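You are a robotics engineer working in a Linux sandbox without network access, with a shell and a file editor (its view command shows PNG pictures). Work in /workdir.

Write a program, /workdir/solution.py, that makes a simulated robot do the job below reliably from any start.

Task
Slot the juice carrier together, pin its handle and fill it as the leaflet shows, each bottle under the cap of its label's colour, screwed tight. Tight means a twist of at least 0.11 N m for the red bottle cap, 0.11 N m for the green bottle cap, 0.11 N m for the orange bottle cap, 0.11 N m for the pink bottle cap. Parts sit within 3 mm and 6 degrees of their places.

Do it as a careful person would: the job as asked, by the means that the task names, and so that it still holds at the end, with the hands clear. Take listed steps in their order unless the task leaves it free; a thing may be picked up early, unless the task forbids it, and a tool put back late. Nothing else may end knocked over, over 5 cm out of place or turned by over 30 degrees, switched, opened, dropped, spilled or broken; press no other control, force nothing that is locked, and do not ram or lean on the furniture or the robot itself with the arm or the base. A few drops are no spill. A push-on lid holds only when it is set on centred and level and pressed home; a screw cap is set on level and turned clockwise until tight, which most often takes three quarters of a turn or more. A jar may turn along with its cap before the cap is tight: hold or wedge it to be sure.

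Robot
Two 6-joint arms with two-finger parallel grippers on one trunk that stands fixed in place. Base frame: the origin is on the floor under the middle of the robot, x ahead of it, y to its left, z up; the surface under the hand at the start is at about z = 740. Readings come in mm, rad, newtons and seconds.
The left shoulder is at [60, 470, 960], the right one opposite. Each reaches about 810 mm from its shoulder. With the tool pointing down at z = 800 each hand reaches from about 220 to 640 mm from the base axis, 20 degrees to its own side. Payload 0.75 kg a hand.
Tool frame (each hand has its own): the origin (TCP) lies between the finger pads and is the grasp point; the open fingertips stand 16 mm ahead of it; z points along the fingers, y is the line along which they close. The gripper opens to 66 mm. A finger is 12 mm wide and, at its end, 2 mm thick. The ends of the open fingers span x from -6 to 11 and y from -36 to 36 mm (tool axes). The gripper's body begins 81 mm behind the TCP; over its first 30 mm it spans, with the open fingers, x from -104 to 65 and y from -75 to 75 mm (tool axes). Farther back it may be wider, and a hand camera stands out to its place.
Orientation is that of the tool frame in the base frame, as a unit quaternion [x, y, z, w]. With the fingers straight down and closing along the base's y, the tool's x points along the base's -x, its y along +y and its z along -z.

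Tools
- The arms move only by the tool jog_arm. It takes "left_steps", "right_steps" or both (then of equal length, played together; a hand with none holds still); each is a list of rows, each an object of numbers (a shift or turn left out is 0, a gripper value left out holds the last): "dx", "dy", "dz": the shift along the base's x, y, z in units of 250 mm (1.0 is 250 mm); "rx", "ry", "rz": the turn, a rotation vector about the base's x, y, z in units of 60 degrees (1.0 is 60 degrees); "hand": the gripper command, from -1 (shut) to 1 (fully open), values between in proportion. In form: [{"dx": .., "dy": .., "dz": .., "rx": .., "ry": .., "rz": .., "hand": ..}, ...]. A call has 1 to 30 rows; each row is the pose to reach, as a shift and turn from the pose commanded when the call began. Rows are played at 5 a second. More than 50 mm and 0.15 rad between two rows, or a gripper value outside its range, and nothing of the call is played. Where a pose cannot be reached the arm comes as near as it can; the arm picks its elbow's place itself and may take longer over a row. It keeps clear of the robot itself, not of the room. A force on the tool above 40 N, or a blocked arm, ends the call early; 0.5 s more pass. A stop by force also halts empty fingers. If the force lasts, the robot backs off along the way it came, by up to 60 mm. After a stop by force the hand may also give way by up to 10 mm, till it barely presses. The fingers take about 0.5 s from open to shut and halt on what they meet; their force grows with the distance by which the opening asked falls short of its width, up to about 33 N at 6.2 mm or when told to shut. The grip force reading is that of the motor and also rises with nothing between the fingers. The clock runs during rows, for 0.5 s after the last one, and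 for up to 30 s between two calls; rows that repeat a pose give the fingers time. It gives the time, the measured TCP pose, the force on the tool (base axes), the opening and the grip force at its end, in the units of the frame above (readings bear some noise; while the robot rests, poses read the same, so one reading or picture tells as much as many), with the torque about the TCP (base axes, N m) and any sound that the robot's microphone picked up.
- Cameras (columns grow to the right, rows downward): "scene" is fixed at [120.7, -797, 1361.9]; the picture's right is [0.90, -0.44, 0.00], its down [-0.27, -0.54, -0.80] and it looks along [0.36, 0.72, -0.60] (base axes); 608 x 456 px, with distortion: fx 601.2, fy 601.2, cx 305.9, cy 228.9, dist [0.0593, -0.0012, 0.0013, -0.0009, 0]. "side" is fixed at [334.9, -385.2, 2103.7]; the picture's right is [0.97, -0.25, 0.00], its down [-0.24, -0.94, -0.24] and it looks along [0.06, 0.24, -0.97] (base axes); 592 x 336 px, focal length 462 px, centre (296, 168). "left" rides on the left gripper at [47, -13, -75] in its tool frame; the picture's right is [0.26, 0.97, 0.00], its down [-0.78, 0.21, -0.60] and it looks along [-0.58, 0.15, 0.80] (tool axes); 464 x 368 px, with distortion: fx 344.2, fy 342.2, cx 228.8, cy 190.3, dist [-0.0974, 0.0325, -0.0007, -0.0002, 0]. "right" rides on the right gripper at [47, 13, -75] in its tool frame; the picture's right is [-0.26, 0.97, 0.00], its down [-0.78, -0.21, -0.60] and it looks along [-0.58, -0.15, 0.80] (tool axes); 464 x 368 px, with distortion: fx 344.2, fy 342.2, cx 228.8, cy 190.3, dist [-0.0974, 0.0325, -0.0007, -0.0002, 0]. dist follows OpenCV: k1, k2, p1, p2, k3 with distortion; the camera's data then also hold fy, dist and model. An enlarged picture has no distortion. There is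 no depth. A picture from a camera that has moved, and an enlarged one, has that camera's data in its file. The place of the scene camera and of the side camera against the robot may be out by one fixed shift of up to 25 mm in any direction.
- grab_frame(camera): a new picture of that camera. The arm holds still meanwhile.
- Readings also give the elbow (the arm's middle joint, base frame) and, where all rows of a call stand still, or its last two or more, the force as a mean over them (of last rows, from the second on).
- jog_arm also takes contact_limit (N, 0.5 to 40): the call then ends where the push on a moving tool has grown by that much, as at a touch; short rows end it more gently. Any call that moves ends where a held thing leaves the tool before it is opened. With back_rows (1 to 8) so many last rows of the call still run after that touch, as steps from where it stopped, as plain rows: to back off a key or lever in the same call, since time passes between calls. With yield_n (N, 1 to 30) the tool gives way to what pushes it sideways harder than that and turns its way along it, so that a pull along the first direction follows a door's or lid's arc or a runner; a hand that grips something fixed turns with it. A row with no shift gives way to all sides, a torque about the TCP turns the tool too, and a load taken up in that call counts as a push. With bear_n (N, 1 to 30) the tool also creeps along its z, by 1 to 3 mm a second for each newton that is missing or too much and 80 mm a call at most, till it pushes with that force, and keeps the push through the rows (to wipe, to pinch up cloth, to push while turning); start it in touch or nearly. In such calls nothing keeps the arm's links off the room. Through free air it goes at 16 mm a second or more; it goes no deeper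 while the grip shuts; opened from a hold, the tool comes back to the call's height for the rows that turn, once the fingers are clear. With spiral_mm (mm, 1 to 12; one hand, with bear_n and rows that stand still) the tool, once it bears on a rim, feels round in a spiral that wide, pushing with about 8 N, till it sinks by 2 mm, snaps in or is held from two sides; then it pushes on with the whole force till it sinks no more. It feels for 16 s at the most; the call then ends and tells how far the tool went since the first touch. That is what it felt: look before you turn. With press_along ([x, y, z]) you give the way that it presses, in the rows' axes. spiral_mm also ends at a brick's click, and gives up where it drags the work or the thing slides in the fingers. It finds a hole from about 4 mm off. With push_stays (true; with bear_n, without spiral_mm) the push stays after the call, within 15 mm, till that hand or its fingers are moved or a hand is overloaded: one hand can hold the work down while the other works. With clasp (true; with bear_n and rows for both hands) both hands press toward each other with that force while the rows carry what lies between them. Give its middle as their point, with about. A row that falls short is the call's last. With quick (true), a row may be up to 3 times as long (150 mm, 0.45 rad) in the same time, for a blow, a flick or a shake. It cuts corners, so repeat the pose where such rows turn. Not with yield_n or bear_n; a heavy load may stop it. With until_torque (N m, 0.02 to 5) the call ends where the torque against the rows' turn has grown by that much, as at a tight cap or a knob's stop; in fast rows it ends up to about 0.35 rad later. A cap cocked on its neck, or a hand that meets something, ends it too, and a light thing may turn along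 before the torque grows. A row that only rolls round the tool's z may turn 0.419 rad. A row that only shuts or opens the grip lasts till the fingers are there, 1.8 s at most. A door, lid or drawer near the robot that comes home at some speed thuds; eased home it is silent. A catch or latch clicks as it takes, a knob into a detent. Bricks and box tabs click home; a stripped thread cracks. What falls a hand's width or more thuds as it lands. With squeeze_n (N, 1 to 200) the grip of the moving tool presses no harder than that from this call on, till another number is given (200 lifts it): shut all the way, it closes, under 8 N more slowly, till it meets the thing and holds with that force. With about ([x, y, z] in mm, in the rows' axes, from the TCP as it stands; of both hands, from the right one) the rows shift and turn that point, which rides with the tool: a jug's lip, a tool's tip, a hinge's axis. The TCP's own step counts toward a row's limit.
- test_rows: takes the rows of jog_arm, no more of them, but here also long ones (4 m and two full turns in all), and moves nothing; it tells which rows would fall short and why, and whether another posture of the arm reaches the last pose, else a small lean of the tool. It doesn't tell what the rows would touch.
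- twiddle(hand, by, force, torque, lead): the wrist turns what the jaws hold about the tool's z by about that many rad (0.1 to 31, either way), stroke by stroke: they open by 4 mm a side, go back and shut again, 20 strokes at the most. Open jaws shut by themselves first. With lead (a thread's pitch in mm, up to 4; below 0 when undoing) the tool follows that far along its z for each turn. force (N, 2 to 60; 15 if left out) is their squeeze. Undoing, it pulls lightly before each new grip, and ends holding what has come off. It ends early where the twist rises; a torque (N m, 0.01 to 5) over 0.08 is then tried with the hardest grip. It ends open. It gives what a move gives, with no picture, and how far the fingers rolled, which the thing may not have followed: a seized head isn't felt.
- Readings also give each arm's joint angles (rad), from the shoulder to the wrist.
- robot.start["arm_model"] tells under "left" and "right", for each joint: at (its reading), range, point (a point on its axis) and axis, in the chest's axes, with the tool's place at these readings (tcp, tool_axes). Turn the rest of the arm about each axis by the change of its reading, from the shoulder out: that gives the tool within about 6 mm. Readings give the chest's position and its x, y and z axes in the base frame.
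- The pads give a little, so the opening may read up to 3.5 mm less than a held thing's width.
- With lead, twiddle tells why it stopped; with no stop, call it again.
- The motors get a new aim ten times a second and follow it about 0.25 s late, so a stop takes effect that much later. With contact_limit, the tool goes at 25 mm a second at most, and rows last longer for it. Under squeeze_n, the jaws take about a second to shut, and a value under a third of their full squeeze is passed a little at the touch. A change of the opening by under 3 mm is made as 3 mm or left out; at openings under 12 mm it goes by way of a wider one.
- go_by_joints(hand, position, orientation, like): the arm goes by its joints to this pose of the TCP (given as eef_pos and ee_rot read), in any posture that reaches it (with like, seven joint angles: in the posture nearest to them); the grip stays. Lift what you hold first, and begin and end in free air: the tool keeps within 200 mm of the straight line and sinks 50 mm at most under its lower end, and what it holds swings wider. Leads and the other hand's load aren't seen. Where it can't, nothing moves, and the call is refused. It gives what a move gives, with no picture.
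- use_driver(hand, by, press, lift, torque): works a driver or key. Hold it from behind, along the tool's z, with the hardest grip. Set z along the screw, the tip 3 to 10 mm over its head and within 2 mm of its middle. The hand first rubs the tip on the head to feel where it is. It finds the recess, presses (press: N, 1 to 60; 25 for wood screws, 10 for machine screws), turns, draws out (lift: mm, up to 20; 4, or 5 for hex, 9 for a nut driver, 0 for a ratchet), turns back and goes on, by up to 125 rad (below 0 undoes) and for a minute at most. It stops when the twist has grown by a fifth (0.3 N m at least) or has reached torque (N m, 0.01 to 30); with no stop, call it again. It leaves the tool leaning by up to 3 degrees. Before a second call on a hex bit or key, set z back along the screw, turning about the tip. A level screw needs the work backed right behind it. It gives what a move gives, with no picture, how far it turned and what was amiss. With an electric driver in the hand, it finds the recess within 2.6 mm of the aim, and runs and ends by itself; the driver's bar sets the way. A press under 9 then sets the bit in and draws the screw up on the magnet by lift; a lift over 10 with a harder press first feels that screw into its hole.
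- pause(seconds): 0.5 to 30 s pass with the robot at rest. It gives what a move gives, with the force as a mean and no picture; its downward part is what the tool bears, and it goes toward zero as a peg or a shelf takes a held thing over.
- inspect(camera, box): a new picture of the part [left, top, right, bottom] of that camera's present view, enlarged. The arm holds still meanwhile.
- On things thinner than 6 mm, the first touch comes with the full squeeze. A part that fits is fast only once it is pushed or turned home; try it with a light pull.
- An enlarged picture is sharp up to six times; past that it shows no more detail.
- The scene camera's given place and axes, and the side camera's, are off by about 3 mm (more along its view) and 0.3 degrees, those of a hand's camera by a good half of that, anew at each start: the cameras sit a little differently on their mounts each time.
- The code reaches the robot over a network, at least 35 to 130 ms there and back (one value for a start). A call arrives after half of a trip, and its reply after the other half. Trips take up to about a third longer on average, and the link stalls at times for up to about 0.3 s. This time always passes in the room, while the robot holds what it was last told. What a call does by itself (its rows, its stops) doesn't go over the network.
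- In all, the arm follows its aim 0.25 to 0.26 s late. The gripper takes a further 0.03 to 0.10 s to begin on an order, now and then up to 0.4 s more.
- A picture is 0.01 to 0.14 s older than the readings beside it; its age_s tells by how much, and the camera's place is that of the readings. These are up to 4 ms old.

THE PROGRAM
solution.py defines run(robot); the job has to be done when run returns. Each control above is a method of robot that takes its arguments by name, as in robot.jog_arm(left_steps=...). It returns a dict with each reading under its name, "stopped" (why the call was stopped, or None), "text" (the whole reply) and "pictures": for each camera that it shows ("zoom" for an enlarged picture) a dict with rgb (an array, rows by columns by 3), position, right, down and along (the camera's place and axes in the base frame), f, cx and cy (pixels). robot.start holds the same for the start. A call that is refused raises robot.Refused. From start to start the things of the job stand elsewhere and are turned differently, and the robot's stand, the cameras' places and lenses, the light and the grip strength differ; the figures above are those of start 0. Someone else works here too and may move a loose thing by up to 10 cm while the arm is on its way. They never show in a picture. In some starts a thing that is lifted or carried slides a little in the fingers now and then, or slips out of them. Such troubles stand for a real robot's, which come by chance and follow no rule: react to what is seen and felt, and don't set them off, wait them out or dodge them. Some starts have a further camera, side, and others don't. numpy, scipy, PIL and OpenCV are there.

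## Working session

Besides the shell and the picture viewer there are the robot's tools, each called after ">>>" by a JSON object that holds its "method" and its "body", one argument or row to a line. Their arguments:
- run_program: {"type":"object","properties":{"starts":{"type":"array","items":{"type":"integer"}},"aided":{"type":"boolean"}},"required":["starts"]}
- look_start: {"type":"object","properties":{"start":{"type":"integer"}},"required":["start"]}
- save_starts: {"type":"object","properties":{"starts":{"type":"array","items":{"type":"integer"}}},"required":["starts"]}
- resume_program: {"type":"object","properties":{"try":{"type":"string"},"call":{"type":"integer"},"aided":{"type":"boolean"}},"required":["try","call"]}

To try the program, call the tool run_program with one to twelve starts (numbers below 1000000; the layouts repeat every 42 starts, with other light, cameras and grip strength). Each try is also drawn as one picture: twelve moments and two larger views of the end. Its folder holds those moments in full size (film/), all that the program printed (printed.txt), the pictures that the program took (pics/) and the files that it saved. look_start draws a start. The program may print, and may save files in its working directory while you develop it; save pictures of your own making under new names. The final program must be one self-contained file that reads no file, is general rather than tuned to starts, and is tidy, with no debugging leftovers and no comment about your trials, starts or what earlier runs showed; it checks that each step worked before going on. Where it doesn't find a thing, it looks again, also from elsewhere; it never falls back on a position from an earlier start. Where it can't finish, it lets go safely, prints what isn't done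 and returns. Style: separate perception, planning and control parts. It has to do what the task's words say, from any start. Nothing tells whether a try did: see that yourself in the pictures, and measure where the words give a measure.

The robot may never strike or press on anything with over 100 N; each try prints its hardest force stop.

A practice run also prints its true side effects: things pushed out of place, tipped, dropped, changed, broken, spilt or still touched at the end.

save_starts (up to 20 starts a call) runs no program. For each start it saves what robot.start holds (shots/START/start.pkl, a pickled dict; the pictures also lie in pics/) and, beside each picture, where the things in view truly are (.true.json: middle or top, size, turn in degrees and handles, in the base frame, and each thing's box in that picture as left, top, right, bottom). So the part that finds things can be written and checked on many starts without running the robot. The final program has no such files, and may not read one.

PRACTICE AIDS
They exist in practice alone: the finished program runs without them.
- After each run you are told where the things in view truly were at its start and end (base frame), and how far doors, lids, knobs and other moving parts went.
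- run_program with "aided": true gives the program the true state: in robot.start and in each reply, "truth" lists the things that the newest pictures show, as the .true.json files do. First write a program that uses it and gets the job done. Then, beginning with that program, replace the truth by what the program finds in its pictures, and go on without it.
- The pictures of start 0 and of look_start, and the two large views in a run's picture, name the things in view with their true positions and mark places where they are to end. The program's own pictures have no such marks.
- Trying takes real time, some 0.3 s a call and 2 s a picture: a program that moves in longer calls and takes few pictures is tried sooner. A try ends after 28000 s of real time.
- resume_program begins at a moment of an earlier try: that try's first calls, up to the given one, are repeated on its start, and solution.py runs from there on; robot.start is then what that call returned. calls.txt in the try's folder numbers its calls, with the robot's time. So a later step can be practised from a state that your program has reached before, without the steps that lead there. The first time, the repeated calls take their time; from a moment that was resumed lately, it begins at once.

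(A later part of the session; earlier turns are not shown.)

```bash
cd /workdir && cat src/d_find.py && cat src/b_models.py
```

```text
from c_vision import *
# ======================================================================== perception: finding things

WORK_AREA = ((170, 820), (-600, 420))
# The least share of its edges that a thing has to show.
MATCH = {'floor': .72, 'cross': .65, 'side': .65, 'handle': .65, 'pin': .55, 'bottle': .5, 'cap': .5}


def grid(xs, ys, step, yaws=(0,)):
    """Places (x, y, yaw) all over a rectangle."""
    axes = [np.arange(low, high + .01, step) for low, high in (xs, ys)]
    return np.stack(np.meshgrid(*axes, yaws, indexing='ij'), -1).reshape(-1, 3)


def around(T, reach):
    return [(centre - reach, centre + reach) for centre in T[:2, 3]]


def mirrored(*points):
    return [(x * s, y * t, z) for x, y, z in points for s in (1, -1) for t in (1, -1)]


def both_sides(*points):
    return [(x, y * s, z) for x, y, z in points for s in (1, -1)]


def template(kind, colour=None):
    """Patches of (colour, weight, points) that tell a thing; round things face the camera with their x."""
    return {
        'floor': [('brown', 1, [(26, 0, DECK)] + mirrored((88, 54, DECK), (26, 54, DECK), (66, 25, DECK))),
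                  ('brown', -1, mirrored((118, 30, DECK), (70, 86, DECK), (20, 86, DECK)))],
        'rack': [('red', .6, [(0, 34, 45)] + [(x, y, 52) for x in (-50, 0, 50) for y in (17, 51)]),
                 ('wood', .2, [(x, y, 60) for x in (-26, 26) for y in (-85, -51, -17)]),
                 ('wood', .2, [(x, 85, z) for x, z in ((-50, 80), (50, 80), (0, 90), (0, 135))]),
                 ('red', -.5, [(x, y, 50) for x in (-85, 85) for y in (17, 51)])],
        'bottle': [(colour, 1, [(16, 0, 72), (19, 0, 63), (19, 0, 10)] + both_sides((10, 11, 72), (13, 13, 62))),
                   (colour, -.5, both_sides((0, 28, 30), (0, 28, 65)) + [(32, 0, 0)]),
                   ('vivid', -.7, [(0, 0, BOTTLE_TOP), (13, 0, 89)])],
        'cap': [(colour, 1, [(0, 0, CAP_TOP)] + mirrored((8, 8, CAP_TOP)) + [(15, 0, 6)]),
                (colour, -1.3, both_sides((0, 23, 8), (18, 18, 0), (-17, 17, CAP_TOP)) + [(-24, 0, CAP_TOP)])],
        'pin': [('red', 1, [(0, 0, 8)] + mirrored((3, 3, 10))),
                ('red', -1.3, both_sides((0, 18, 8), (14, 14, 0), (-14, 14, 16)) + [(-20, 0, 16)])],
        'shaft': [('wood', 1, [(x, 0, 8) for x in (24, 16, 20, 28, 32, 35)]),
                  ('wood', -1, both_sides((20, 8, 8), (30, 8, 8)))],
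        'stranger': [('vivid', 1, [(0, 0, z) for z in (50, 10, 30, 70, 85)]),
                     ('vivid', -.3, both_sides((0, 32, 30), (0, 34, 70)))],
    }[kind]


def patch_points(places, points, eye=None):
    """Points of a patch at each of many places; given an eye, the patch faces it."""
    x, y, yaw = places.T[:, :, None]
    if eye is not None:
        yaw = np.arctan2(eye[1] - y, eye[0] - x)
    u, v, z = np.array(points, float).T
    return np.stack(np.broadcast_arrays(x + u * np.cos(yaw) - v * np.sin(yaw),
                                        y + u * np.sin(yaw) + v * np.cos(yaw), TABLE + z), -1)


def votes(views, places, patches, others=(), facing=False, sceptic=.7):
    """How well the colours at each place bear a template out, over the views that show the place."""
    def colours(view, rows, colour, points):
        points = patch_points(places[rows], points, view.T[:3, 3] if facing else None)
        return sample(view.colour(colour), view.pixels(points)).mean(1)

    everywhere, (colour, _, points) = np.arange(len(places)), patches[0]
    hints = sum(colours(view, everywhere, colour, points[:1]) for view in views)
    rows = np.flatnonzero(hints > min(1.2, .2 * len(views)))
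    total, count = np.zeros(len(places)), np.full(len(places), sceptic)
    for view in views:
        first = patch_points(places[rows], points[:1], view.T[:3, 3] if facing else None)[:, 0]
        seen = rows[view.sees(first, others)]
        total[seen] += sum(weight * colours(view, seen, name, patch) for name, weight, patch in patches)
        count[seen] += 1
    return total / count


def peaks(places, scores, least, apart, most):
    """The best places that lie apart from each other, with their scores."""
    found, scores = [], scores.copy()
    while len(found) < most and len(scores) and scores.max() > least:
        best = scores.argmax()
        found.append((places[best], scores[best]))
        scores[np.linalg.norm(places[:, :2] - places[best, :2], axis=1) < apart] = -1
    return found


def solids(things, but=()):
    return [hull for thing in things if thing not in but for hull in thing.hulls()]


def levelled(thing, T):
    """The pose of a thing that stands upright on what it stood on before."""
    return flat(*T[:2, 3], yaw_of(T), thing.T[2, 3])


def resting(thing, T):
    """The pose of a thing that was seen at rest; only a board can rest askew."""
    return T if thing.kind in BOARDS else levelled(thing, T)


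def refine(views, thing, others, reach=4.0):
    """Fits a thing that stands on the table to the edges near it; returns how well it matches."""
    turns = 0 if thing.kind in ROUND else reach * 1.5
    fit = Fit(thing.shape, thing.T, spread([reach, reach, .5], [0, 0, turns]))
    align(views, [fit], others, reach)
    thing.T = levelled(thing, fit.T)
    return fit.match


def best_fitting(views, candidates, others, least):
    """Refines each candidate and gives the one that matches best, or None."""
    matches = [refine(views, thing, others) for thing in candidates]
    return candidates[np.argmax(matches)] if matches and max(matches) > least else None


def nearest_views(views, point, others, count=8):
    """The views that show a point, the sharpest first."""
    return sorted((v for v in views if v.sees(point[None], others)[0]), key=lambda v: -v.scale(point))[:count]


def find_floor(views, area=WORK_AREA, yaws=np.arange(12) * 15 * DEG):
    """Rough pose of the floor by its colour, up to half a turn, or None."""
    places = grid(*area, 10, yaws)
    found = peaks(places, votes(views, places, template('floor'), sceptic=.2), .25, 100, 1)
    return flat(*found[0][0]) if found else None


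def fit_floor(view, T):
    """The bare floor, near a pose, as one picture shows it to a camera that may be well out; or None."""
    shape, fits = SHAPES['floor'], []
    view.doubt = spread(0, 0)
    for rough in (False, True):
        if rough:
            T = find_floor([view], around(T, 110), yaw_of(T) + steps(.25, .08))
            if T is None:
                break
            T = seek([view], shape, T, [steps(24, 4), steps(24, 4), 0, 0, 0, steps(.16, .04)])
        near = T
        for lean in (0, steps(.08, .04)):
            near = seek([view], shape, near, [steps(7.5, 1.5), steps(7.5, 1.5), steps(4, 4), 0, 0, steps(.03, .015)])
            near = seek([view], shape, near, [steps(4.5, 1.5), steps(4.5, 1.5), steps(8, 4), lean, lean, 0])
            fits.append(Fit(shape, near, spread(10, 3)))
            align([view], fits[-1:], reach=4)
            if fits[-1].match > .92:
                return fits[-1]
    return max((fit for fit in fits if fit.match > .6), key=lambda fit: fit.match, default=None)


def label_side(views, T, others):
    """Positive where the floor's bright label is on its -y face, negative where it is on the other."""
    total, count = 0.0, 1.0
    middle = [(x, -68.3, z) for x in np.arange(-24, 37, 4) for z in (5.5, 8, 10.5)]
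    ends = [(x * s, -68.3, z) for x in (52, 62, 72, 82) for s in (-1, 1) for z in (5.5, 8, 10.5)]
    for way, face in ((1, T), (-1, T @ spin(Z * np.pi))):
        for view in views:
            centre = apply(face, middle).mean(0)
            height = -face[:3, 1] @ unit(view.T[:3, 3] - centre) * view.scale(centre) * DECK
            patches = [p[view.sees(p, others)] for p in (apply(face, middle), apply(face, ends))]
            if height > 4 and min(map(len, patches)) > 10:
                label, wood = (np.median(sample(view.image[..., 1], view.pixels(p))) for p in patches)
                weight = min(height / 10, 1)
                total, count = total + weight * way * np.clip((label - wood) / .2 - 1, -1, 1), count + weight
    return total / count


def find_rack(views, others):
    """The rack and its boards in their order, or None."""
    loaded = SHAPES['rack']
    for kind, place in RACK_PLACES:
        loaded = loaded.plus(SHAPES[kind], place)
    places = grid(*WORK_AREA, 12, np.arange(24) * 15 * DEG)
    candidates = []
    for place, _ in peaks(places, votes(views, places, template('rack'), others), .25, 40, 3):
        views = nearest_views(views, np.r_[place[:2], TABLE + 60], others)
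        T = seek(views, loaded, flat(*place), [steps(20, 4), steps(20, 4), 0, 0, 0, steps(.2, .04)], others)
        candidates.append(Thing('rack', T, shape=loaded))
    rack = best_fitting(views, candidates, others, .7)
    return rack and [Thing('rack', rack.T)] + [Thing(kind, rack.T @ place) for kind, place in RACK_PLACES]


def find_leaflet(views, others):
    shape, candidates = SHAPES['leaflet'], []
    for y in (-200, -60, 80, 220):
        T = seek(views, shape, flat(690, y), [steps(150, 10), steps(80, 10), 0, 0, 0, steps(.15, .05)], others)
        T = seek(views, shape, T, [steps(12, 3), steps(12, 3), 0, 0, 0, steps(.04, .02)], others)
        candidates.append(Thing('leaflet', T))
    return best_fitting(views, candidates, others, .6)


def find_table(views, things):
    """The x of the table's front edge and the y of its left edge; where unseen, as far as things stand."""
    corners = np.vstack([apply(thing.T, thing.shape.corners) for thing in things if thing.kind != 'leaflet'])
    (front, _, _), (_, left, _), (x, y, _) = corners.min(0), corners.max(0), np.median(corners, 0)
    edges, others = [], solids(things)
    for axis, places in enumerate([grid((front - 200, front), (y, y), 4),
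                                   grid((x, x), (left, left + 200), 4, [-np.pi / 2])]):
        bands = [patch_points(places, [(u, v, 0) for v in np.arange(-200, 201, 40)]) for u in (10, -10)]
        total, count = 0, 1.0
        for view in views:
            seen = np.all([view.sees(band.reshape(-1, 3), others).reshape(band.shape[:2]) for band in bands], 0)
            inner, outer = (sample(view.colour('plain'), view.pixels(band)) for band in bands)
            total, count = total + (seen * (inner - outer)).sum(1), count + seen.sum(1)
        score = np.convolve(total / count, np.ones(5) / 5, 'same')
        edges.append(places[score.argmax(), axis] if score.max() > .25 else (front, left)[axis])
    return edges


def find_pin(views, place, others):
    """The pin whose head lies at a place, turned the way that its shaft shows."""
    places = np.c_[np.tile(place[:2], (72, 1)), np.arange(72) * 5 * DEG]
    shaft = votes(views, places, template('shaft'), others)
    candidates = []
    for yaw in places[shaft.argmax(), 2] + np.arange(4) * np.pi / 2:
        T = flat(*place[:2], yaw, TABLE + 8)
        T = seek(views, SHAPES['pin'], T, [steps(4.5, 1.5), steps(4.5, 1.5), 0, 0, 0, steps(.3, .05)], others)
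        candidates.append(Thing('pin', T))
    return best_fitting(views, candidates, others, 0)


def find_loose(views, kind, colour, others, area=WORK_AREA):
    """The likeliest bottle, cap or pin that stands on the table within an area, and how sure it is."""
    places = grid(*area, 4)
    scores = votes(views, places, template(kind, colour), others, True)
    likely = np.flatnonzero(scores > .25)
    for hull in others:
        scores[likely[hull.distance(np.c_[places[likely, :2], np.full(len(likely), TABLE + 8)]) < 7]] = 0
    best = None, 0.0
    for place, score in peaks(places, scores, .25, 25, 3):
        near = nearest_views(views, np.r_[place[:2], TABLE + (70 if kind == 'bottle' else 12)], others, 6)
        thing = find_pin(near, place, others) if kind == 'pin' else Thing(kind, flat(*place), colour)
        sure = score * refine(near, thing, others) if thing and near else 0
        if sure > best[1]:
            best = thing, sure
    return best


def colour_at(views, thing, T, others, sceptic=.01):
    """How well the colours at a place bear a loose thing out."""
    return votes(views, np.r_[T[:2, 3], 0][None], template(thing.kind, thing.colour), others, True, sceptic)[0]


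def find_askew(views, board, others):
    """Fits a board that has fallen back into the rack and stands higher at one end, or leans."""
    T = seek(views, board.shape, board.T, [steps(36, 4), steps(4, 4), steps(6, 3) + 4, steps(.2, .1), steps(.24, .06), 0],
             others)
    T = seek(views, board.shape, T, [steps(4, 2), steps(2, 2), steps(4, 2), steps(.08, .04), steps(.04, .02),
                                     steps(.03, .03)], others)
    fit = Fit(board.shape, T, spread(2.5, 2))
    align(views, [fit], others, 3)
    return fit


def locate(views, thing, others, reaches=(4.5, 16)):
    """Fits a thing near where it was last seen, seeking farther only while it matches badly."""
    leans = 1.2 if thing.kind in BOARDS or thing.kind in ROUND and not thing.loose else .3
    doubt = spread([3, 3, 1.2], [leans, leans if thing.kind in ROUND else .3, 0 if thing.kind in ROUND else 2])
    best = None
    for reach in reaches:
        T = thing.T
        for span in [span for span in (reach, 16, 4.5) if span <= reach][reach in (16, 4.5):]:
            step, turn = max(span / 14, min(span / 3, 3)), 0 if thing.kind in ROUND else min(span / 100, .7)
            turns = steps(turn, step / 90) if reach > 5 else 0
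            T = seek(views, thing.shape, T, [steps(span, step), steps(span, step), 0, 0, 0, turns], others)
        fit = Fit(thing.shape, T, doubt)
        align(views, [fit], others, 3)
        if best is None or fit.match > best.match + .04:
            best = fit
        if best.match > MATCH[thing.kind] + (.2 if thing.kind in BOARDS else .15):
            return best
    return max(best, find_askew(views, thing, others), key=lambda fit: fit.match) if thing.kind in BOARDS else best


def find_strangers(views, things):
    """Other upright things, which only have to be kept clear of."""
    places, others = grid(*WORK_AREA, 6), solids(things)
    points = np.c_[places[:, :2], np.full(len(places), TABLE + 12)]
    places = places[np.min([hull.distance(points) for hull in others], 0) > 30]
    scores = votes(views, places, template('stranger'), others, facing=True, sceptic=1.2)
    return [Thing('stranger', flat(*place)) for place, _ in peaks(places, scores, .62, 55, 8)]
from a_geometry import *
# ======================================================================== models


class Hull:
    """A convex solid: its corners, its planes and points along its edges."""

    def __init__(self, corners, planes, points, growth=0.0):
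        self.corners, self.planes, self.points, self.growth = corners, planes, points, growth
        self.centre = (corners.min(0) + corners.max(0)) / 2
        self.radius = np.linalg.norm(corners - self.centre, axis=1).max() + 2 * growth

    @staticmethod
    def round(corners, step=3.5):
        corners = np.array(corners, float)
        hull = ConvexHull(corners)
        planes = np.unique(hull.equations.round(5), axis=0)
        points = [corners[hull.vertices]]
        for i, (face, beside) in enumerate(zip(hull.simplices, hull.neighbors)):
            for k, j in enumerate(beside):
                if j > i and hull.equations[i, :3] @ hull.equations[j, :3] < .99:
                    a, b = corners[np.delete(face, k)]
                    points.append(np.linspace(a, b, int(np.linalg.norm(b - a) / step) + 2)[1:-1])
        return Hull(corners[hull.vertices], planes, np.vstack(points))

    def moved(self, T):
        normals = self.planes[:, :3] @ T[:3, :3].T
        planes = np.c_[normals, self.planes[:, 3] - normals @ T[:3, 3]]
        return Hull(apply(T, self.corners), planes, apply(T, self.points), self.growth)

    def grown(self, by):
        return Hull(self.corners, self.planes - [0, 0, 0, by], self.points, self.growth + by)

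    def distance(self, points):
        """Lower bound of the distance of points from the solid, negative inside."""
        return (points @ self.planes[:, :3].T + self.planes[:, 3]).max(-1)


def block(xs, ys, zs, step=3.5):
    return Hull.round(list(itertools.product(xs, ys, zs)), step)


def ring(radius, z, count=12):
    angle = np.arange(count) * 2 * np.pi / count
    return np.c_[radius * np.cos(angle), radius * np.sin(angle), np.full(count, z)]


def turned(profile, step=3.5):
    return Hull.round(np.vstack([ring(r, z) for r, z in profile]), step)


def rod(a, b, radius):
    along = unit(b - a)
    side = unit(np.cross(along, X if abs(along[0]) < .9 else Y))
    T = pose(np.c_[side, np.cross(along, side), along], a)
    ends = np.vstack([ring(radius, z, 6) for z in (0, np.linalg.norm(b - a))])
    return Hull.round(apply(T, ends), 20)


def edge(a, b, face, other=None, weight=1.0, step=3.0):
    """Marks along an edge: point, direction, normals of the two faces, weight."""
    a, b = np.array(a, float), np.array(b, float)
    length = np.linalg.norm(b - a)
    margin = min(1.0, length / 3)
    count = max(1, round((length - 2 * margin) / step))
    along = (np.arange(count) + .5) / count * (length - 2 * margin) + margin
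    rest = np.r_[unit(b - a), face, face if other is None else other, weight]
    return np.c_[a + along[:, None] * unit(b - a), np.tile(rest, (count, 1))]


def box_edges(xs, ys, zs, step=3.0, weight=1.0):
    spans, marks = (xs, ys, zs), []
    for axis, i, j in itertools.product(range(3), (0, 1), (0, 1)):
        u, v = (axis + 1) % 3, (axis + 2) % 3
        ends = np.zeros((2, 3))
        ends[:, axis], ends[:, u], ends[:, v] = spans[axis], spans[u][i], spans[v][j]
        marks.append(edge(*ends, np.eye(3)[u] * (2 * i - 1), np.eye(3)[v] * (2 * j - 1), weight, step))
    return marks


def moved_marks(marks, T):
    turned_vectors = (marks[:, 3:12].reshape(-1, 3) @ T[:3, :3].T).reshape(-1, 9)
    return np.c_[apply(T, marks[:, :3]), turned_vectors, marks[:, 12]]


class Shape:
    """What a thing looks like (marks on its edges) and what room it takes (hulls).

    The outline of a round part depends on where it is seen from, so such parts
    are kept as lathes: a pose and a profile of (radius, height) about its z.
    """

    def __init__(self, marks, hulls, lathes=()):
        self.fixed = np.vstack([np.zeros((0, 13))] + list(marks))
        self.hulls, self.lathes = list(hulls), list(lathes)
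        self.corners = np.vstack([h.corners for h in self.hulls])

    def plus(self, other, T, weight=1.0):
        return Shape([self.fixed, moved_marks(other.fixed, T) * np.r_[np.ones(12), weight]],
                     self.hulls + [h.moved(T) for h in other.hulls],
                     self.lathes + [(T @ L, profile) for L, profile in other.lathes])

    def marks(self, eye):
        marks = [self.fixed]
        for T, profile in self.lathes:
            e = apply(inv(T), eye)
            for (r0, z0), (r1, z1) in zip(profile, profile[1:]):
                out, up = unit(np.array([z1 - z0, r0 - r1], float))
                cosine = (out * r0 - up * (e[2] - z0)) / (out * np.hypot(e[0], e[1]) + 1e-9)
                if abs(cosine) < 1 and z1 - z0 > 3:
                    for angle in np.arctan2(e[1], e[0]) + np.array([-1, 1]) * np.arccos(cosine):
                        radial = np.array([np.cos(angle), np.sin(angle), 0])
                        a, b = radial * r0 + Z * z0, radial * r1 + Z * z1
                        marks.append(moved_marks(edge(a, b, unit(e - a), step=2), T))
        return np.vstack(marks)


def rim(radius, z, below, above, weight=1.0):
    """Marks round a circle; its two faces are given as (outward, upward) normals."""
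    radial = ring(1, 0, int(radius * 2.5))
    return np.c_[radial * radius + Z * z, np.cross(Z, radial), radial * below[0] + Z * below[1],
                 radial * above[0] + Z * above[1], np.full(len(radial), weight)]


DECK = 16.0             # top of the carrier's floor
PITCH = 52.0            # between slots, and between notches
WALL = 50.0             # height of the cross and side boards
HANDLE_TOP = 138.0
FORK_X, FORK_Y, FORK_TOP = 84.0, 11.4, 44.0
PIN_Z, PIN_HEAD, PIN_SHAFT = 30.2, 20.0, 27.0
BOTTLE_TOP = 95.5
CAP_TOP = 15.0
RACK_TOP = 13.5
BOARDS, ROUND, LOOSE = ('cross', 'side', 'handle'), ('bottle', 'cap'), ('bottle', 'cap', 'pin')


def floor_shape():
    marks, hulls = [], [block((-102, 102), (-68, 68), (0, DECK))]
    for s in (-1, 1):
        marks += [edge([-94, s * 68, DECK], [94, s * 68, DECK], Z, s * Y),
                  edge([s * 102, -60, DECK], [s * 102, 60, DECK], Z, s * X)]
        for x in (-PITCH, 0, PITCH):
            marks += [edge([x + s * 3.2, -33, DECK - 1], [x + s * 3.2, 33, DECK - 1], unit(Z - s * X)),
                      edge([x - 2.5, s * 35.25, DECK - 1], [x + 2.5, s * 35.25, DECK - 1], unit(Z - s * Y),
                           step=1.5)]
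        for t in (-1, 1):
            xs, ys = sorted([s * 73, s * 95]), sorted([t * 3.35, t * FORK_Y])
            hulls.append(block(xs, ys, (DECK, FORK_TOP)))
            for (x, i), (y, j) in itertools.product(zip(xs, (-1, 1)), zip(ys, (-1, 1))):
                marks.append(edge([x, y, DECK], [x, y, FORK_TOP - 2], i * X, j * Y))
            x, y = s * FORK_X, t * FORK_Y
            marks += [edge([x - 9, y, FORK_TOP], [x + 9, y, FORK_TOP], Z, t * Y),
                      edge([x - 9, y, DECK], [x + 9, y, DECK], t * Y)]
            for k in (-3.25, 3.25):
                marks += [edge([x - 3, y, PIN_Z + k], [x + 3, y, PIN_Z + k], t * Y, step=1),
                          edge([x + k, y, PIN_Z - 3], [x + k, y, PIN_Z + 3], t * Y, step=1)]
    hulls[0] = block((-102, 102), (-68, 68), (0, DECK - 1))
    return Shape(marks, hulls)


def board_shape(outlines, solids):
    """A 6 mm board in its x-z plane; outlines run with the wood on their left."""
    marks = []
    for outline in outlines:
        corners = [np.array([x, 0.0, z]) for x, z in outline]
        normals = [np.cross(Y, unit(b - a)) for a, b in zip(corners, corners[1:] + corners[:1])]
        for k, (a, b) in enumerate(zip(corners, corners[1:] + corners[:1])):
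            marks += [edge(a + 3 * s * Y, b + 3 * s * Y, s * Y, normals[k]) for s in (-1, 1)]
            if normals[k] @ normals[k - 1] < .7:
                marks.append(edge(a - 3 * Y, a + 3 * Y, normals[k - 1], normals[k], step=1.5))
    return Shape(marks, [Hull.round([(x, y, z) for x, z in solid for y in (-3, 3)]) for solid in solids])


def notches(z, way):
    """Outline of the three notches in the edge at height z, cut upward (1) or downward (-1)."""
    cut = [(-5.25, 0), (-3.25, 4), (-3.25, 25), (3.25, 25), (3.25, 4), (5.25, 0)]
    return [(way * (centre + x), z + way * depth) for centre in (-PITCH, 0, PITCH) for x, depth in cut]


def rectangle(half, low, high):
    return [(-half, low), (half, low), (half, high), (-half, high)]


def cross_shape():
    outline = [(-63, 0), (-35, 0), (-35, -8), (35, -8), (35, 0), (63, 0), (63, WALL - 4), (61, WALL)]
    outline += notches(WALL, -1) + [(-61, WALL), (-63, WALL - 4)]
    return board_shape([outline], [rectangle(63, 0, WALL), rectangle(35, -8, 0)])


def side_shape():
    return board_shape([[(-63, 0)] + notches(0, 1) + [(63, 0), (63, WALL), (-63, WALL)]],
                       [rectangle(63, 0, WALL)])


def handle_shape():
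    top = [(96, 0), (96, WALL), (38, HANDLE_TOP), (-38, HANDLE_TOP), (-96, WALL), (-96, 0)]
    window = rectangle(40, HANDLE_TOP - 38, HANDLE_TOP - 16)[::-1]
    return board_shape([notches(0, 1) + top, window], [top])


def pin_shape():
    """Origin in the middle of the head, shaft along x."""
    T = spin(Y * np.pi / 2)
    half, tip = np.array([PIN_HEAD / 2, 8, 8]), PIN_HEAD / 2 + PIN_SHAFT
    profile = [(3, PIN_HEAD / 2), (3, tip - 1.5)]
    marks = box_edges(*[(-h, h) for h in half - .4], 2) + [moved_marks(rim(2.6, tip - .5, (1, 0), (0, 1)), T)]
    return Shape(marks, [block(*[(-h, h) for h in half - .4]), turned(profile + [(2, tip)]).moved(T)], [(T, profile)])


def bottle_shape():
    body, neck = [(19, 0), (19, 66), (13, 80)], [(13, 80), (13, BOTTLE_TOP - 2)]
    marks = [rim(19, 1, (1, 0), (1, 0), .5), rim(13, 80, (1, 0), (1, 0)),
             rim(11.5, BOTTLE_TOP, (.7, .7), (0, 1), .5)]
    return Shape(marks, [turned(body), turned(neck + [(11.5, BOTTLE_TOP)])],
                 [(np.eye(4), body), (np.eye(4), neck)])


def cap_shape():
    profile = [(15, 0), (15, CAP_TOP - 1)]
    return Shape([rim(15, 0, (1, 0), (1, 0)), rim(14.5, CAP_TOP - .5, (1, 0), (0, 1))],
                 [turned(profile + [(14, CAP_TOP)])], [(np.eye(4), profile)])


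def rack_shape():
    return Shape(box_edges((-102.5, 102.5), (-101.5, 101.5), (0, RACK_TOP), 6, .3),
                 [block((-103, 103), (-102, 102), (0, RACK_TOP), 8)])


def leaflet_shape():
    """A sheet that leans back on its stand; origin under the middle of its lower edge."""
    corners = apply(spin(Y * 30 * DEG), [[0, -210, 0], [0, 210, 0], [0, 210, 297], [0, -210, 297]]) + 2 * Z
    face = rot(Y * 30 * DEG) @ -X
    marks = [edge(a, b, face, -face, step=8) for a, b in zip(corners, np.roll(corners, 1, 0))]
    return Shape(marks, [Hull.round(np.vstack([corners, corners[2:] * [1, 1, 0]]), 20)])


def stand_shape():
    """The room round its own plate and the feet of its arms that the robot keeps its hands out of."""
    feet = [turned([(110, 0), (110, 200)], 25).moved(shift(60, y, 0)) for y in (-470, 470)]
    return Shape([], [block((-100, 184), (-600, 600), (-50, 102), 25)] + feet)


SHAPES = {'floor': floor_shape(), 'cross': cross_shape(), 'side': side_shape(), 'handle': handle_shape(),
          'pin': pin_shape(), 'bottle': bottle_shape(), 'cap': cap_shape(), 'rack': rack_shape(),
          'leaflet': leaflet_shape(), 'stranger': Shape([], [turned([(25, 0), (25, 90)], 8)]),
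          'stand': stand_shape()}

# Where the boards stand in the rack.
RACK_PLACES = [(kind, shift(0, 34 * k - 85, RACK_TOP if kind == 'cross' else 4.7))
               for k, kind in enumerate(['cross'] * 3 + ['side'] * 2 + ['handle'])]

# Where the parts belong, in the frame of the floor, whose label is on its -y face.
CROSS_PLACES = [flat(x, 0, np.pi / 2, DECK) for x in (-PITCH, 0, PITCH)]
SIDE_PLACES = [flat(0, y, 0, DECK) for y in (-PITCH, PITCH)]
HANDLE_PLACE = flat(0, 0, 0, DECK)
BOARD_PLACES = list(zip((kind for kind, _ in RACK_PLACES), CROSS_PLACES + SIDE_PLACES + [HANDLE_PLACE]))
PIN_PLACES = [flat(x, -FORK_Y - PIN_HEAD / 2, np.pi / 2, PIN_Z) for x in (-FORK_X, FORK_X)]
CELLS = {colour: flat(x * PITCH / 2, y * PITCH / 2, -y * np.pi / 2, DECK)
         for colour, x, y in (('orange', -1, 1), ('pink', 1, 1), ('red', -1, -1), ('green', 1, -1))}

# The finished carrier, empty and full.  Its boards have some play, so they tell little of where its floor is.
SHAPES['empty'] = SHAPES['floor']
for _kind, _place in BOARD_PLACES + [('pin', T) for T in PIN_PLACES]:
    SHAPES['empty'] = SHAPES['empty'].plus(SHAPES[_kind], _place, .04)
SHAPES['carrier'] = SHAPES['empty']
for _place in CELLS.values():
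    SHAPES['carrier'] = SHAPES['carrier'].plus(SHAPES['bottle'], _place)

# Sections of a finger in the tool's frame: z, least and greatest x, inner and outer face.
FINGER_SECTIONS = [(16, -4, 8, 0, 2), (0, -9, 13, 0, 9.5), (-30, -19.5, 23, 4, 23), (-48, -27, 30, 6.5, 27.5),
                   (-74, -27, 30, 7.5, 27.5)]
FINGERS = [Hull.round([(x, s * y, z) for z, *rest in FINGER_SECTIONS for x in rest[:2] for y in rest[2:]])
           for s in (-1, 1)]
PALM = [Hull.round([*itertools.product((-17, 23), (-76, 76), (-99, -74)), *itertools.product([-36], (-22, 22), (-99, -86))], 5),
        block((-115, -58), (-26, 26), (-137, -96), 6),
        block((-58, 24), (-28, 28), (-230, -99), 10), block((24, 66), (-36, 36), (-95, -68), 6)]


def fingers(width):
    return [finger.moved(shift(0, s * width / 2, 0)) for s, finger in zip((-1, 1), FINGERS)]


def gripper(width):
    return fingers(width) + [hull.grown(2) for hull in PALM]


def arm_solids(chain, q, width):
    (shoulder, _, elbow, wrist, *_), _, T = chain.links(q)
    links = [rod(shoulder - 130 * Z, shoulder + 30 * Z, 85), rod(shoulder, elbow, 55), rod(elbow, wrist, 42)]
    return links + [hull.moved(T) for hull in fingers(width) + PALM]


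class Thing:
    """A thing of the job, or an obstacle, with its pose as last seen."""

    def __init__(self, kind, T, colour=None, shape=None):
        self.kind, self.T, self.colour = kind, T, colour
        self.shape = shape or SHAPES[kind]
        self.loose = kind in LOOSE
        self.home = T               # where it was last taken from
        self.bound_for = None       # its pose against the carrier, once it is on its way there

    def __repr__(self):
        return f'{self.colour} {self.kind}' if self.colour else self.kind

    def hulls(self, T=None):
        """Its solids, where it is or at another pose."""
        return [h.moved(self.T if T is None else T) for h in self.shape.hulls]

    def points(self, T=None):
        """Points along its edges, where it is or at another pose."""
        return apply(self.T if T is None else T, np.vstack([h.points for h in self.shape.hulls])[::5])
```

```bash
cd /workdir && cat src/f_control.py && cat src/z_dev.py && cat build.py
```

```text
from e_plan import *
# ======================================================================== control


class Trouble(Exception):
    """A step did not work out."""


class OutOfReach(Trouble):
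    """A step cannot be done where the carrier stands."""


class Missing(Trouble):
    """A thing is not where it should be."""

    def __init__(self, thing):
        super().__init__(f'the {thing} is not where it should be')
        self.thing = thing


class Link:
    """The robot and its latest readings."""

    def __init__(self, robot):
        self.robot, self.readings = robot, robot.start

    def ask(self, name, **arguments):
        try:
            return getattr(self.robot, name)(**arguments)
        except self.robot.Refused as refusal:
            raise Trouble(f'the robot refused {name}: {refusal}') from None

    def call(self, name, **arguments):
        self.readings = self.ask(name, **arguments)
        return self.readings

    def picture(self, camera, box=None):
        if box is None:
            return self.ask('grab_frame', camera=camera)['pictures'][camera]
        return self.ask('inspect', camera=camera, box=box)['pictures']['zoom']


class Arm:
    """Moves one arm.  Each joint's command leads its target by what sag and friction take away."""

    SAG = np.array([0, 2.6, 2.2, 11, 8, 0]) * 1e-3              # rad per N m of weight
    PLAY = np.array([1.5, 0, 0, 2.5, 3, 3]) * 1e-3              # rad lost to friction
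    PLAY_GAIN = np.array([0, 1.8, 1.7, 2, 2, 0]) * 1e-3         # and more of it per N m of weight
    SOFTNESS = np.array([4, 5.8, 5.8, 24, 13, 40]) * 1e-3       # rad per N m of load
    FINEST = np.array([.6, .7, .8, 1.5, 1.5, 3]) * 1e-3         # smaller moves are left out
    TRIFLE = np.array([2, 4, 4, 0, 0, 0]) * 1e-3                # smaller moves back are left to other joints

    def __init__(self, link, side, calibration):
        self.link, self.side, self.calibration = link, side, calibration
        self.learnt, self.heading, self.bias = np.zeros((2, 6)), np.zeros(6), np.zeros(6)
        self.target = self.aim = self.rest = self.q
        self.sent = NOMINAL[side].tool(self.aim)
        self.in_step = False                # whether the robot's own aim is known exactly
        self.held, self.in_hand, self.opening = None, None, self.width

    @property
    def chain(self):
        return self.calibration.chains[self.side]

    @property
    def q(self):
        return NOMINAL[self.side].joints_read(self.link.readings, self.side)

    @property
    def T(self):
        return self.chain.tool(self.q)

    @property
    def width(self):
        return self.link.readings[self.side + '_gripper_width']

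    @property
    def twist(self):
        """The moment about the tool's z, friction and all."""
        return self.link.readings[self.side + '_moment'] @ self.T[:3, 2]

    @property
    def span(self):
        """The width of what the fingers hold."""
        return span_of(self.held.kind, inv(self.in_hand))

    def holds(self, span):
        """Whether the shut fingers are as far apart as a thing of that width keeps them."""
        return abs(self.width - span + 1) < 3.5

    def lead(self, q):
        weight = self.chain.weight(q)
        learnt = self.learnt.mean(0) + self.heading * (self.learnt[1] - self.learnt[0]) / 2
        return self.bias - self.SAG * weight + self.heading * (self.PLAY + self.PLAY_GAIN * np.abs(weight)) + learnt

    def jump(self, q):
        """Goes through free air by the robot's own planning, after which its aim is known."""
        aim = q - self.SAG * self.chain.weight(q) + self.learnt.mean(0)
        T = NOMINAL[self.side].tool(aim)
        self.link.call('go_by_joints', hand=self.side, position=T[:3, 3].tolist(),
                       orientation=Rotation.from_matrix(T[:3, :3]).as_quat().tolist(), like=np.insert(q, 2, 0).tolist())
        self.heading, self.bias = np.zeros(6), np.zeros(6)
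        self.target, self.aim, self.sent, self.in_step = q, aim, T, True

    def send(self, poses, opening=None, **options):
        """Plays commanded poses; returns why the robot stopped, if it did."""
        path = []
        for A, B in zip([self.sent] + poses, poses):
            count = int(max(gap(A, B) / 48, np.linalg.norm(untwist(inv(A) @ B)[3:]) / .145)) + 1
            path += [between(A, B, (k + 1) / count) for k in range(count)]
        hand = {} if opening is None else {'hand': float(np.clip(opening / 33 - 1, -1, 1))}
        self.opening = self.opening if opening is None else opening
        for first in range(0, len(path), 30):
            rows = [np.r_[(T[:3, 3] - self.sent[:3, 3]) / 250, rotvec(T[:3, :3] @ self.sent[:3, :3].T) / (60 * DEG)]
                    for T in path[first:first + 30]]
            rows = [dict(zip(('dx', 'dy', 'dz', 'rx', 'ry', 'rz'), row.tolist()), **hand) for row in rows]
            reply = self.link.call('jog_arm', **{self.side + '_steps': rows}, **options)
            self.sent = path[first + len(rows) - 1]
            if reply['stopped']:
                self.target = self.aim = self.q
                self.sent, self.in_step = NOMINAL[self.side].tool(self.aim), False
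                self.heading, self.bias = np.zeros(6), .85 * self.SAG * self.chain.weight(self.aim)
            if self.held and opening is None and not self.holds(self.span):
                lost, self.held = self.held, None
                raise Missing(lost)
            if reply['stopped']:
                return reply['stopped']
        return None

    @property
    def focus(self):
        """The point that matters most, against the tool: the fingertips, or the leading end of what they hold."""
        if not self.held:
            return shift(PAD, 0, TIP - 6)
        return self.in_hand @ shift((PIN_HEAD / 2 + PIN_SHAFT) * (self.held.kind == 'pin'), 0, 0)

    def miss(self, T):
        """How far the focus is from where a tool pose would have it."""
        return (self.T @ self.focus - T @ self.focus)[:3, 3]

    def sparing(self, at, q):
        """Joint angles that do for q without turning a heavy joint back by a trifle, which it does badly."""
        change, frozen = q - at, np.zeros(6, bool)
        for _ in range(3):
            stuck = (change * self.heading < 0) & (np.abs(change) < self.TRIFLE)
            if not stuck.any():
                break
            frozen |= stuck
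            J = self.chain.jacobian(q, (self.chain.tool(q) @ self.focus)[:3, 3]) * np.repeat([1, 70], 3)[:, None]
            change = np.zeros(6)
            change[~frozen] = np.linalg.lstsq(J[:, ~frozen], J @ (q - at), rcond=None)[0]
        return at + change

    def follow(self, joints, free=True, push=0.0, exact=False, **options):
        """Goes through joint angles.  In free air the arm learns from where it ends; in touch it may push."""
        if not np.isfinite(joints).all():
            raise Trouble('a pose is out of reach')
        start = at = self.q if free else self.target
        poses = []
        for q, force in zip(joints, np.zeros((len(joints), 3)) + push):
            q = q if exact else self.sparing(at, q)
            moves = np.abs(q - at) > self.FINEST
            at, self.heading = np.where(moves, q, at), np.where(moves, np.sign(q - at), self.heading)
            self.aim = np.where(moves, q + self.lead(q), self.aim)
            load = self.chain.jacobian(q)[:3].T @ force / 1000
            poses.append(NOMINAL[self.side].tool(self.aim + self.SOFTNESS * load))
        self.target = at
        stopped = self.send(poses, **options)
        if free and not stopped:
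            q = self.q
            miss = self.aim - q - self.lead(q)
            share = np.where((q - start) * self.heading > .0015, .7, miss * self.heading > 0)
            self.learnt[(self.heading > 0).astype(int), np.arange(6)] += share * miss
            self.learnt = self.learnt.clip(-.02, .02)
        return stopped

    def travel(self, corners, step):
        """Goes along straight lines in joint space and slows down towards the end."""
        line = [self.q]
        for q in corners:
            line += list(joint_line(self.chain, line[-1], q, step))
        ending = [line[-1] + share * (line[-2] - line[-1]) for share in (.45, .15, 0, 0)]
        return self.follow(line[1:-1] + ending)

    def glide(self, T, step=10.0, free=True, **options):
        """Goes along a straight line to a tool pose."""
        start = self.T if free else self.chain.tool(self.target)
        count = int(max(gap(start, T), 200 * np.linalg.norm(untwist(inv(start) @ T)[3:])) / step) + 1
        poses = np.array([between(start, T, min(k / count, 1)) for k in range(1, count + 2)])
        return self.follow(self.chain.solve(poses), free, **options)

    def settle(self, T, tolerance=.7, tries=3, across=None):
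        """Corrects the pose till the focus is within a tolerance, or only across a direction."""
        for _ in range(tries):
            miss = self.miss(T) if across is None else np.cross(self.miss(T), across)
            if np.linalg.norm(miss) < tolerance and np.linalg.norm(untwist(inv(T) @ self.T)[3:]) < .9 * DEG:
                break
            self.glide(T)

    def grip(self, opening, squeeze=200):
        return self.send([self.sent] * 3, opening, squeeze_n=squeeze)


class Eyes:
    """Takes pictures and works out where their cameras were and what of the robot they show."""

    def __init__(self, link, arms, calibration):
        self.link, self.arms, self.calibration = link, arms, calibration
        self.wide = {camera: View(picture, camera) for camera, picture in link.readings['pictures'].items()
                     if camera in ('scene', 'side')}

    def posture(self):
        return {side: (arm.q, arm.width) for side, arm in self.arms.items()}

    def place(self, view):
        view.T = self.calibration.camera_pose(view.camera, view.given, view.joints)
        view.doubt = spread(0, 0) if view.camera in SIDES else spread(1.2, .05)
        view.blockers = []
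        for side, (q, width) in view.posture.items():
            chain = self.calibration.chains[side]
            if side == view.camera:
                view.blockers += [finger.moved(chain.tool(q)).grown(1) for finger in fingers(width)]
            else:
                view.blockers += [hull.grown(1.5) for hull in arm_solids(chain, q, width)]
        return view

    def snap(self, camera, box=None):
        view = View(self.link.picture(camera, box), camera, self.arms[camera].q if camera in SIDES else None)
        view.posture = self.posture()
        if camera in self.wide:
            if box is None:
                self.wide[camera] = view
            view.white = self.wide[camera].balance()
        return self.place(view)

    def overview(self):
        return [self.snap(camera) for camera in list(self.wide)]

    def close_ups(self, points, others=(), margin=12.0):
        """Enlarged pictures of points, from each fixed camera that sees a fair part of them."""
        views = []
        for camera, wide in self.wide.items():
            wide.posture = self.posture()
            if self.place(wide).sees(points, others).mean() > .15:
                pixels = wide.pixels(points)
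                low, high = pixels.min(0), pixels.max(0)
                half = (high - low) / 2 + margin * wide.scale(points.mean(0))
                half = wide.size * np.clip((half / wide.size).max(), 1 / 12, .5)
                middle = np.clip((low + high) / 2, half, wide.size - half)
                views.append(self.snap(camera, [int(v) for v in np.r_[middle - half, middle + half]]))
        return views
from h_job import *
import pickle,sys,types,time,io,base64,zlib,traceback
np.set_printoptions(precision=1,suppress=True,linewidth=250)
DEV={'n':0,'k':0,'t':0,'truth':{}}
def fmt(a):
    if isinstance(a,np.ndarray) and a.shape==(6,): return '[%.1f %.1f %.1f | %.1f %.1f %.1f]'%(*a[:3],*(a[3:]/DEG))
    if isinstance(a,(float,np.floating)): return '%.2f'%a
    if isinstance(a,tuple): return '('+' '.join(map(fmt,a))+')'
    return str(a)
def note(*a): log(*map(fmt,a))
def log(*a,**k):
    with open('log.txt','a') as f: print(*a,file=f)
def dump(job,tag,views,fits,before,**kw):
    DEV['k']+=1;ims=[]
    note('#%d c%d'%(DEV['k'],DEV['n']),tag,'+'.join(v.camera for v in views),*[x for f,b in zip(fits,before) for x in ('m%.2f/%d'%(f.match,f.count),untwist(inv(b)@f.T),'sd',np.sqrt(np.diag(f.covariance))[:3])],*[x for k,v in kw.items() for x in (k,v)])
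    for v in views:
        im=np.ascontiguousarray(v.rgb[:,:,::-1]);im=cv2.resize(im,None,fx=640/im.shape[1],fy=640/im.shape[1],interpolation=cv2.INTER_CUBIC);k=640/v.rgb.shape[1];im=(255*(im/255)**.75).astype(np.uint8)
        for i,f in enumerate(fits):
            m=v.marks(f.shape,f.T,[h.moved(g.T) for g in fits if g is not f for h in g.shape.hulls])
            for u in v.pixels(apply(f.T,m[:,:3])): cv2.circle(im,tuple(np.round((u+.5)*k-.5).astype(int).tolist()),1,[(0,255,0),(255,255,0),(255,0,255)][i%3],-1)
        ims.append(np.pad(im,((0,max(0,510-len(im))),(0,0),(0,0)))[:510])
    cv2.imwrite('d%03d.jpg'%DEV['k'],np.hstack(ims),[1,88])
FRUIT={'red':'pomegranate','green':'apple','orange':'orange juice','pink':'raspberry'}
def spy_cap(job,arm,tag):
    if not DEV['truth']: return
    if 'rim' in tag or 'nudged' in tag: return
    if 'view' not in tag: job.link.picture('scene')
    tr=lambda name: ([v for k,v in DEV['truth'].items() if name in k]+[None])[0]
    c,b,f=tr(DEV['colour']+' bottle cap'),tr(FRUIT[DEV['colour']]),tr('floor');C=flat(*f['centre'][:2],f['yaw']*DEG)
    o=apply(inv(C),b['centre'])[:2];o=np.abs(o)-26
    note('  TRUE',tag,'| off',o,'byaw',b['yaw'],b['tilt'],*(('cap z',c['centre'][2],c['tilt'],'yaw',c['yaw'],'rel',wrap(c['yaw']-b['yaw'],360)) if c else ()))
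def audit(job):
    if not DEV['truth']: return
    job.link.picture('side' if 'side' in job.eyes.wide else 'scene');L=DEV['last'];f=DEV['truth']['carrier floor']
    F=flat(*f['centre'][:2],f['yaw']*DEG)
    if job.scene and abs(yaw_of(inv(F)@job.scene.carrier.T))>2: F=F@spin(Z*np.pi)
    P={'cross board':[(T,21) for T in CROSS_PLACES],'side board':[(T,25) for T in SIDE_PLACES],'handle board':[(HANDLE_PLACE,69)],'locking pin':[(T@shift(13.5,0,0),0) for T in PIN_PLACES]}
    out=[]
    for t in L:
        ps=P.get(t['name']) or [(CELLS[c],47.75) for c in CELLS if FRUIT[c] in t['name']] or [(CELLS[c],CAP_DOWN+7.5) for c in CELLS if t['name']==c+' bottle cap']
        if not ps: continue
        o=min((apply(inv(F),t['centre'])-T[:3,3]-Z*z for T,z in ps),key=np.linalg.norm)
        if np.linalg.norm(o)<25: out.append('%s%s %s y%d t%s'%('!!'*int(np.linalg.norm(o)>3),t['name'][:9],o,0 if 'bottle' in t['name'] else wrap(t['yaw']-f['yaw'],90),t['tilt']))
    log('AUDIT',' | '.join(out))
class Spy:
    def __init__(s,r): s.r=r;s.start=r.start;s.Refused=r.Refused
    def __getattr__(s,name):
        def call(**kw):
            DEV['n']+=1;r=getattr(s.r,name)(**kw);DEV['t']=r.get('time_s',DEV['t'])
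            if name not in('grab_frame','inspect'):
                extra=[l for l in r['text'].split('\n') if l and not l.startswith(('left_','right_','chest','time_s','left joints','right joints','stops so'))]
                if extra or r['stopped']: log('   !c%d'%DEV['n'],name,r['stopped'],extra)
            for t in r.get('truth') or []: DEV['truth'][t['name']]=t
            if r.get('truth'): DEV['last']=r['truth']
            return r
        return call
class Pk(pickle.Pickler):
    def persistent_id(s,o):
        if isinstance(o,type) and globals().get(o.__name__) is o: return ('g',o.__name__)
        if isinstance(o,Spy): return ('r',)
        for k,v in SHAPES.items():
            if o is v: return ('s',k)
    def reducer_override(s,o):
        if type(o).__name__ in('View',):
            d=dict(o.__dict__,_directions=None,_hsv=None,_colours={},image=None,blockers=[]);return object.__new__,(type(o),),d
        return NotImplemented
class Un(pickle.Unpickler):
    def persistent_load(s,p): return globals()[p[1]] if p[0]=='g' else SHAPES[p[1]] if p[0]=='s' else DEV['spy']
def save(job,k):
    r=job.link.readings;job.link.readings={a:b for a,b in r.items() if a not in('pictures','arm_model')}
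    f=io.BytesIO();Pk(f).dump((job,k,DEV['n'],DEV['k']));open('ck%02d.bin'%k,'wb').write(zlib.compress(f.getvalue()));job.link.readings=r
def restore(b,spy=None):
    DEV['spy']=spy;r=Un(io.BytesIO(zlib.decompress(b))).load();job=r[0];job.__dict__.setdefault('tours',2)
    for a in job.arms.values(): a.__dict__.setdefault('opening',a.width)
    for t in job.scene.things if job.scene else []: t.__dict__.setdefault('home',t.T);t.__dict__.setdefault('bound_for',None)
    return r
def run(robot):
    spy=Spy(robot);first=0
    if CHECKPOINT: job,first,DEV['n'],DEV['k']=restore(base64.b64decode(CHECKPOINT),spy);job.scene.__dict__.setdefault('right',-420)
    else: job=Job(spy)
    t0=time.time()
    if 'experiment' in globals(): return experiment(job)
    for k,(description,step,*arguments) in enumerate(job.steps()):
        if k<first: continue
        if k>=LAST: break
        if k>first: save(job,k)
        log('== step',k,description,'call',DEV['n'],'t',DEV['t'],'real %.0f'%(time.time()-t0),flush=True)
        try: job.carry_out(step,*arguments)
        except Exception as e:
            log(traceback.format_exc());print('FAILED',description,traceback.format_exc().split('\n')[-2]);save(job,99)
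            if not isinstance(e,Trouble) or step not in(job.tighten_cap,job.centre_bottle,job.check_pins,job.check_bottles): break
        if k in(11,28,31):
            try: audit(job)
            except Exception: log(traceback.format_exc())
    else: k+=1
    save(job,k if k==LAST or k==len(job.steps()) else 98);print('== end call',DEV['n'],'t',DEV['t'],'real %.0f'%(time.time()-t0))
"""build.py final | dev [last] [checkpoint file]"""
import sys,glob,base64,re
mode=sys.argv[1];out=''
for f in sorted(glob.glob('/workdir/src/*.py')):
    if 'z_dev' in f and mode=='final': continue
    L=open(f).read().split('\n')
    if L[0].startswith('from ') and L[0].endswith('import *'): L=['','']+L[1:]
    if mode=='final': L=[l for l in L if not l.endswith('#dbg')]
    out+='\n'.join(L).rstrip('\n')+'\n'
if mode!='final':
    out+='LAST=%s\nCHECKPOINT=%r\n'%(sys.argv[2] if len(sys.argv)>2 else 99,base64.b64encode(open(sys.argv[3],'rb').read()).decode() if len(sys.argv)>3 and sys.argv[3] else '')
if len(sys.argv)>4: out+=open(sys.argv[4]).read()
open('/workdir/solution.py','w').write(out);compile(out,'s','exec')
if len(sys.argv)>3 and sys.argv[3]:
    sys.path[:0]=['/workdir/src'];import z_dev;print('step, call:',z_dev.restore(open(sys.argv[3],'rb').read())[1:3])
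```

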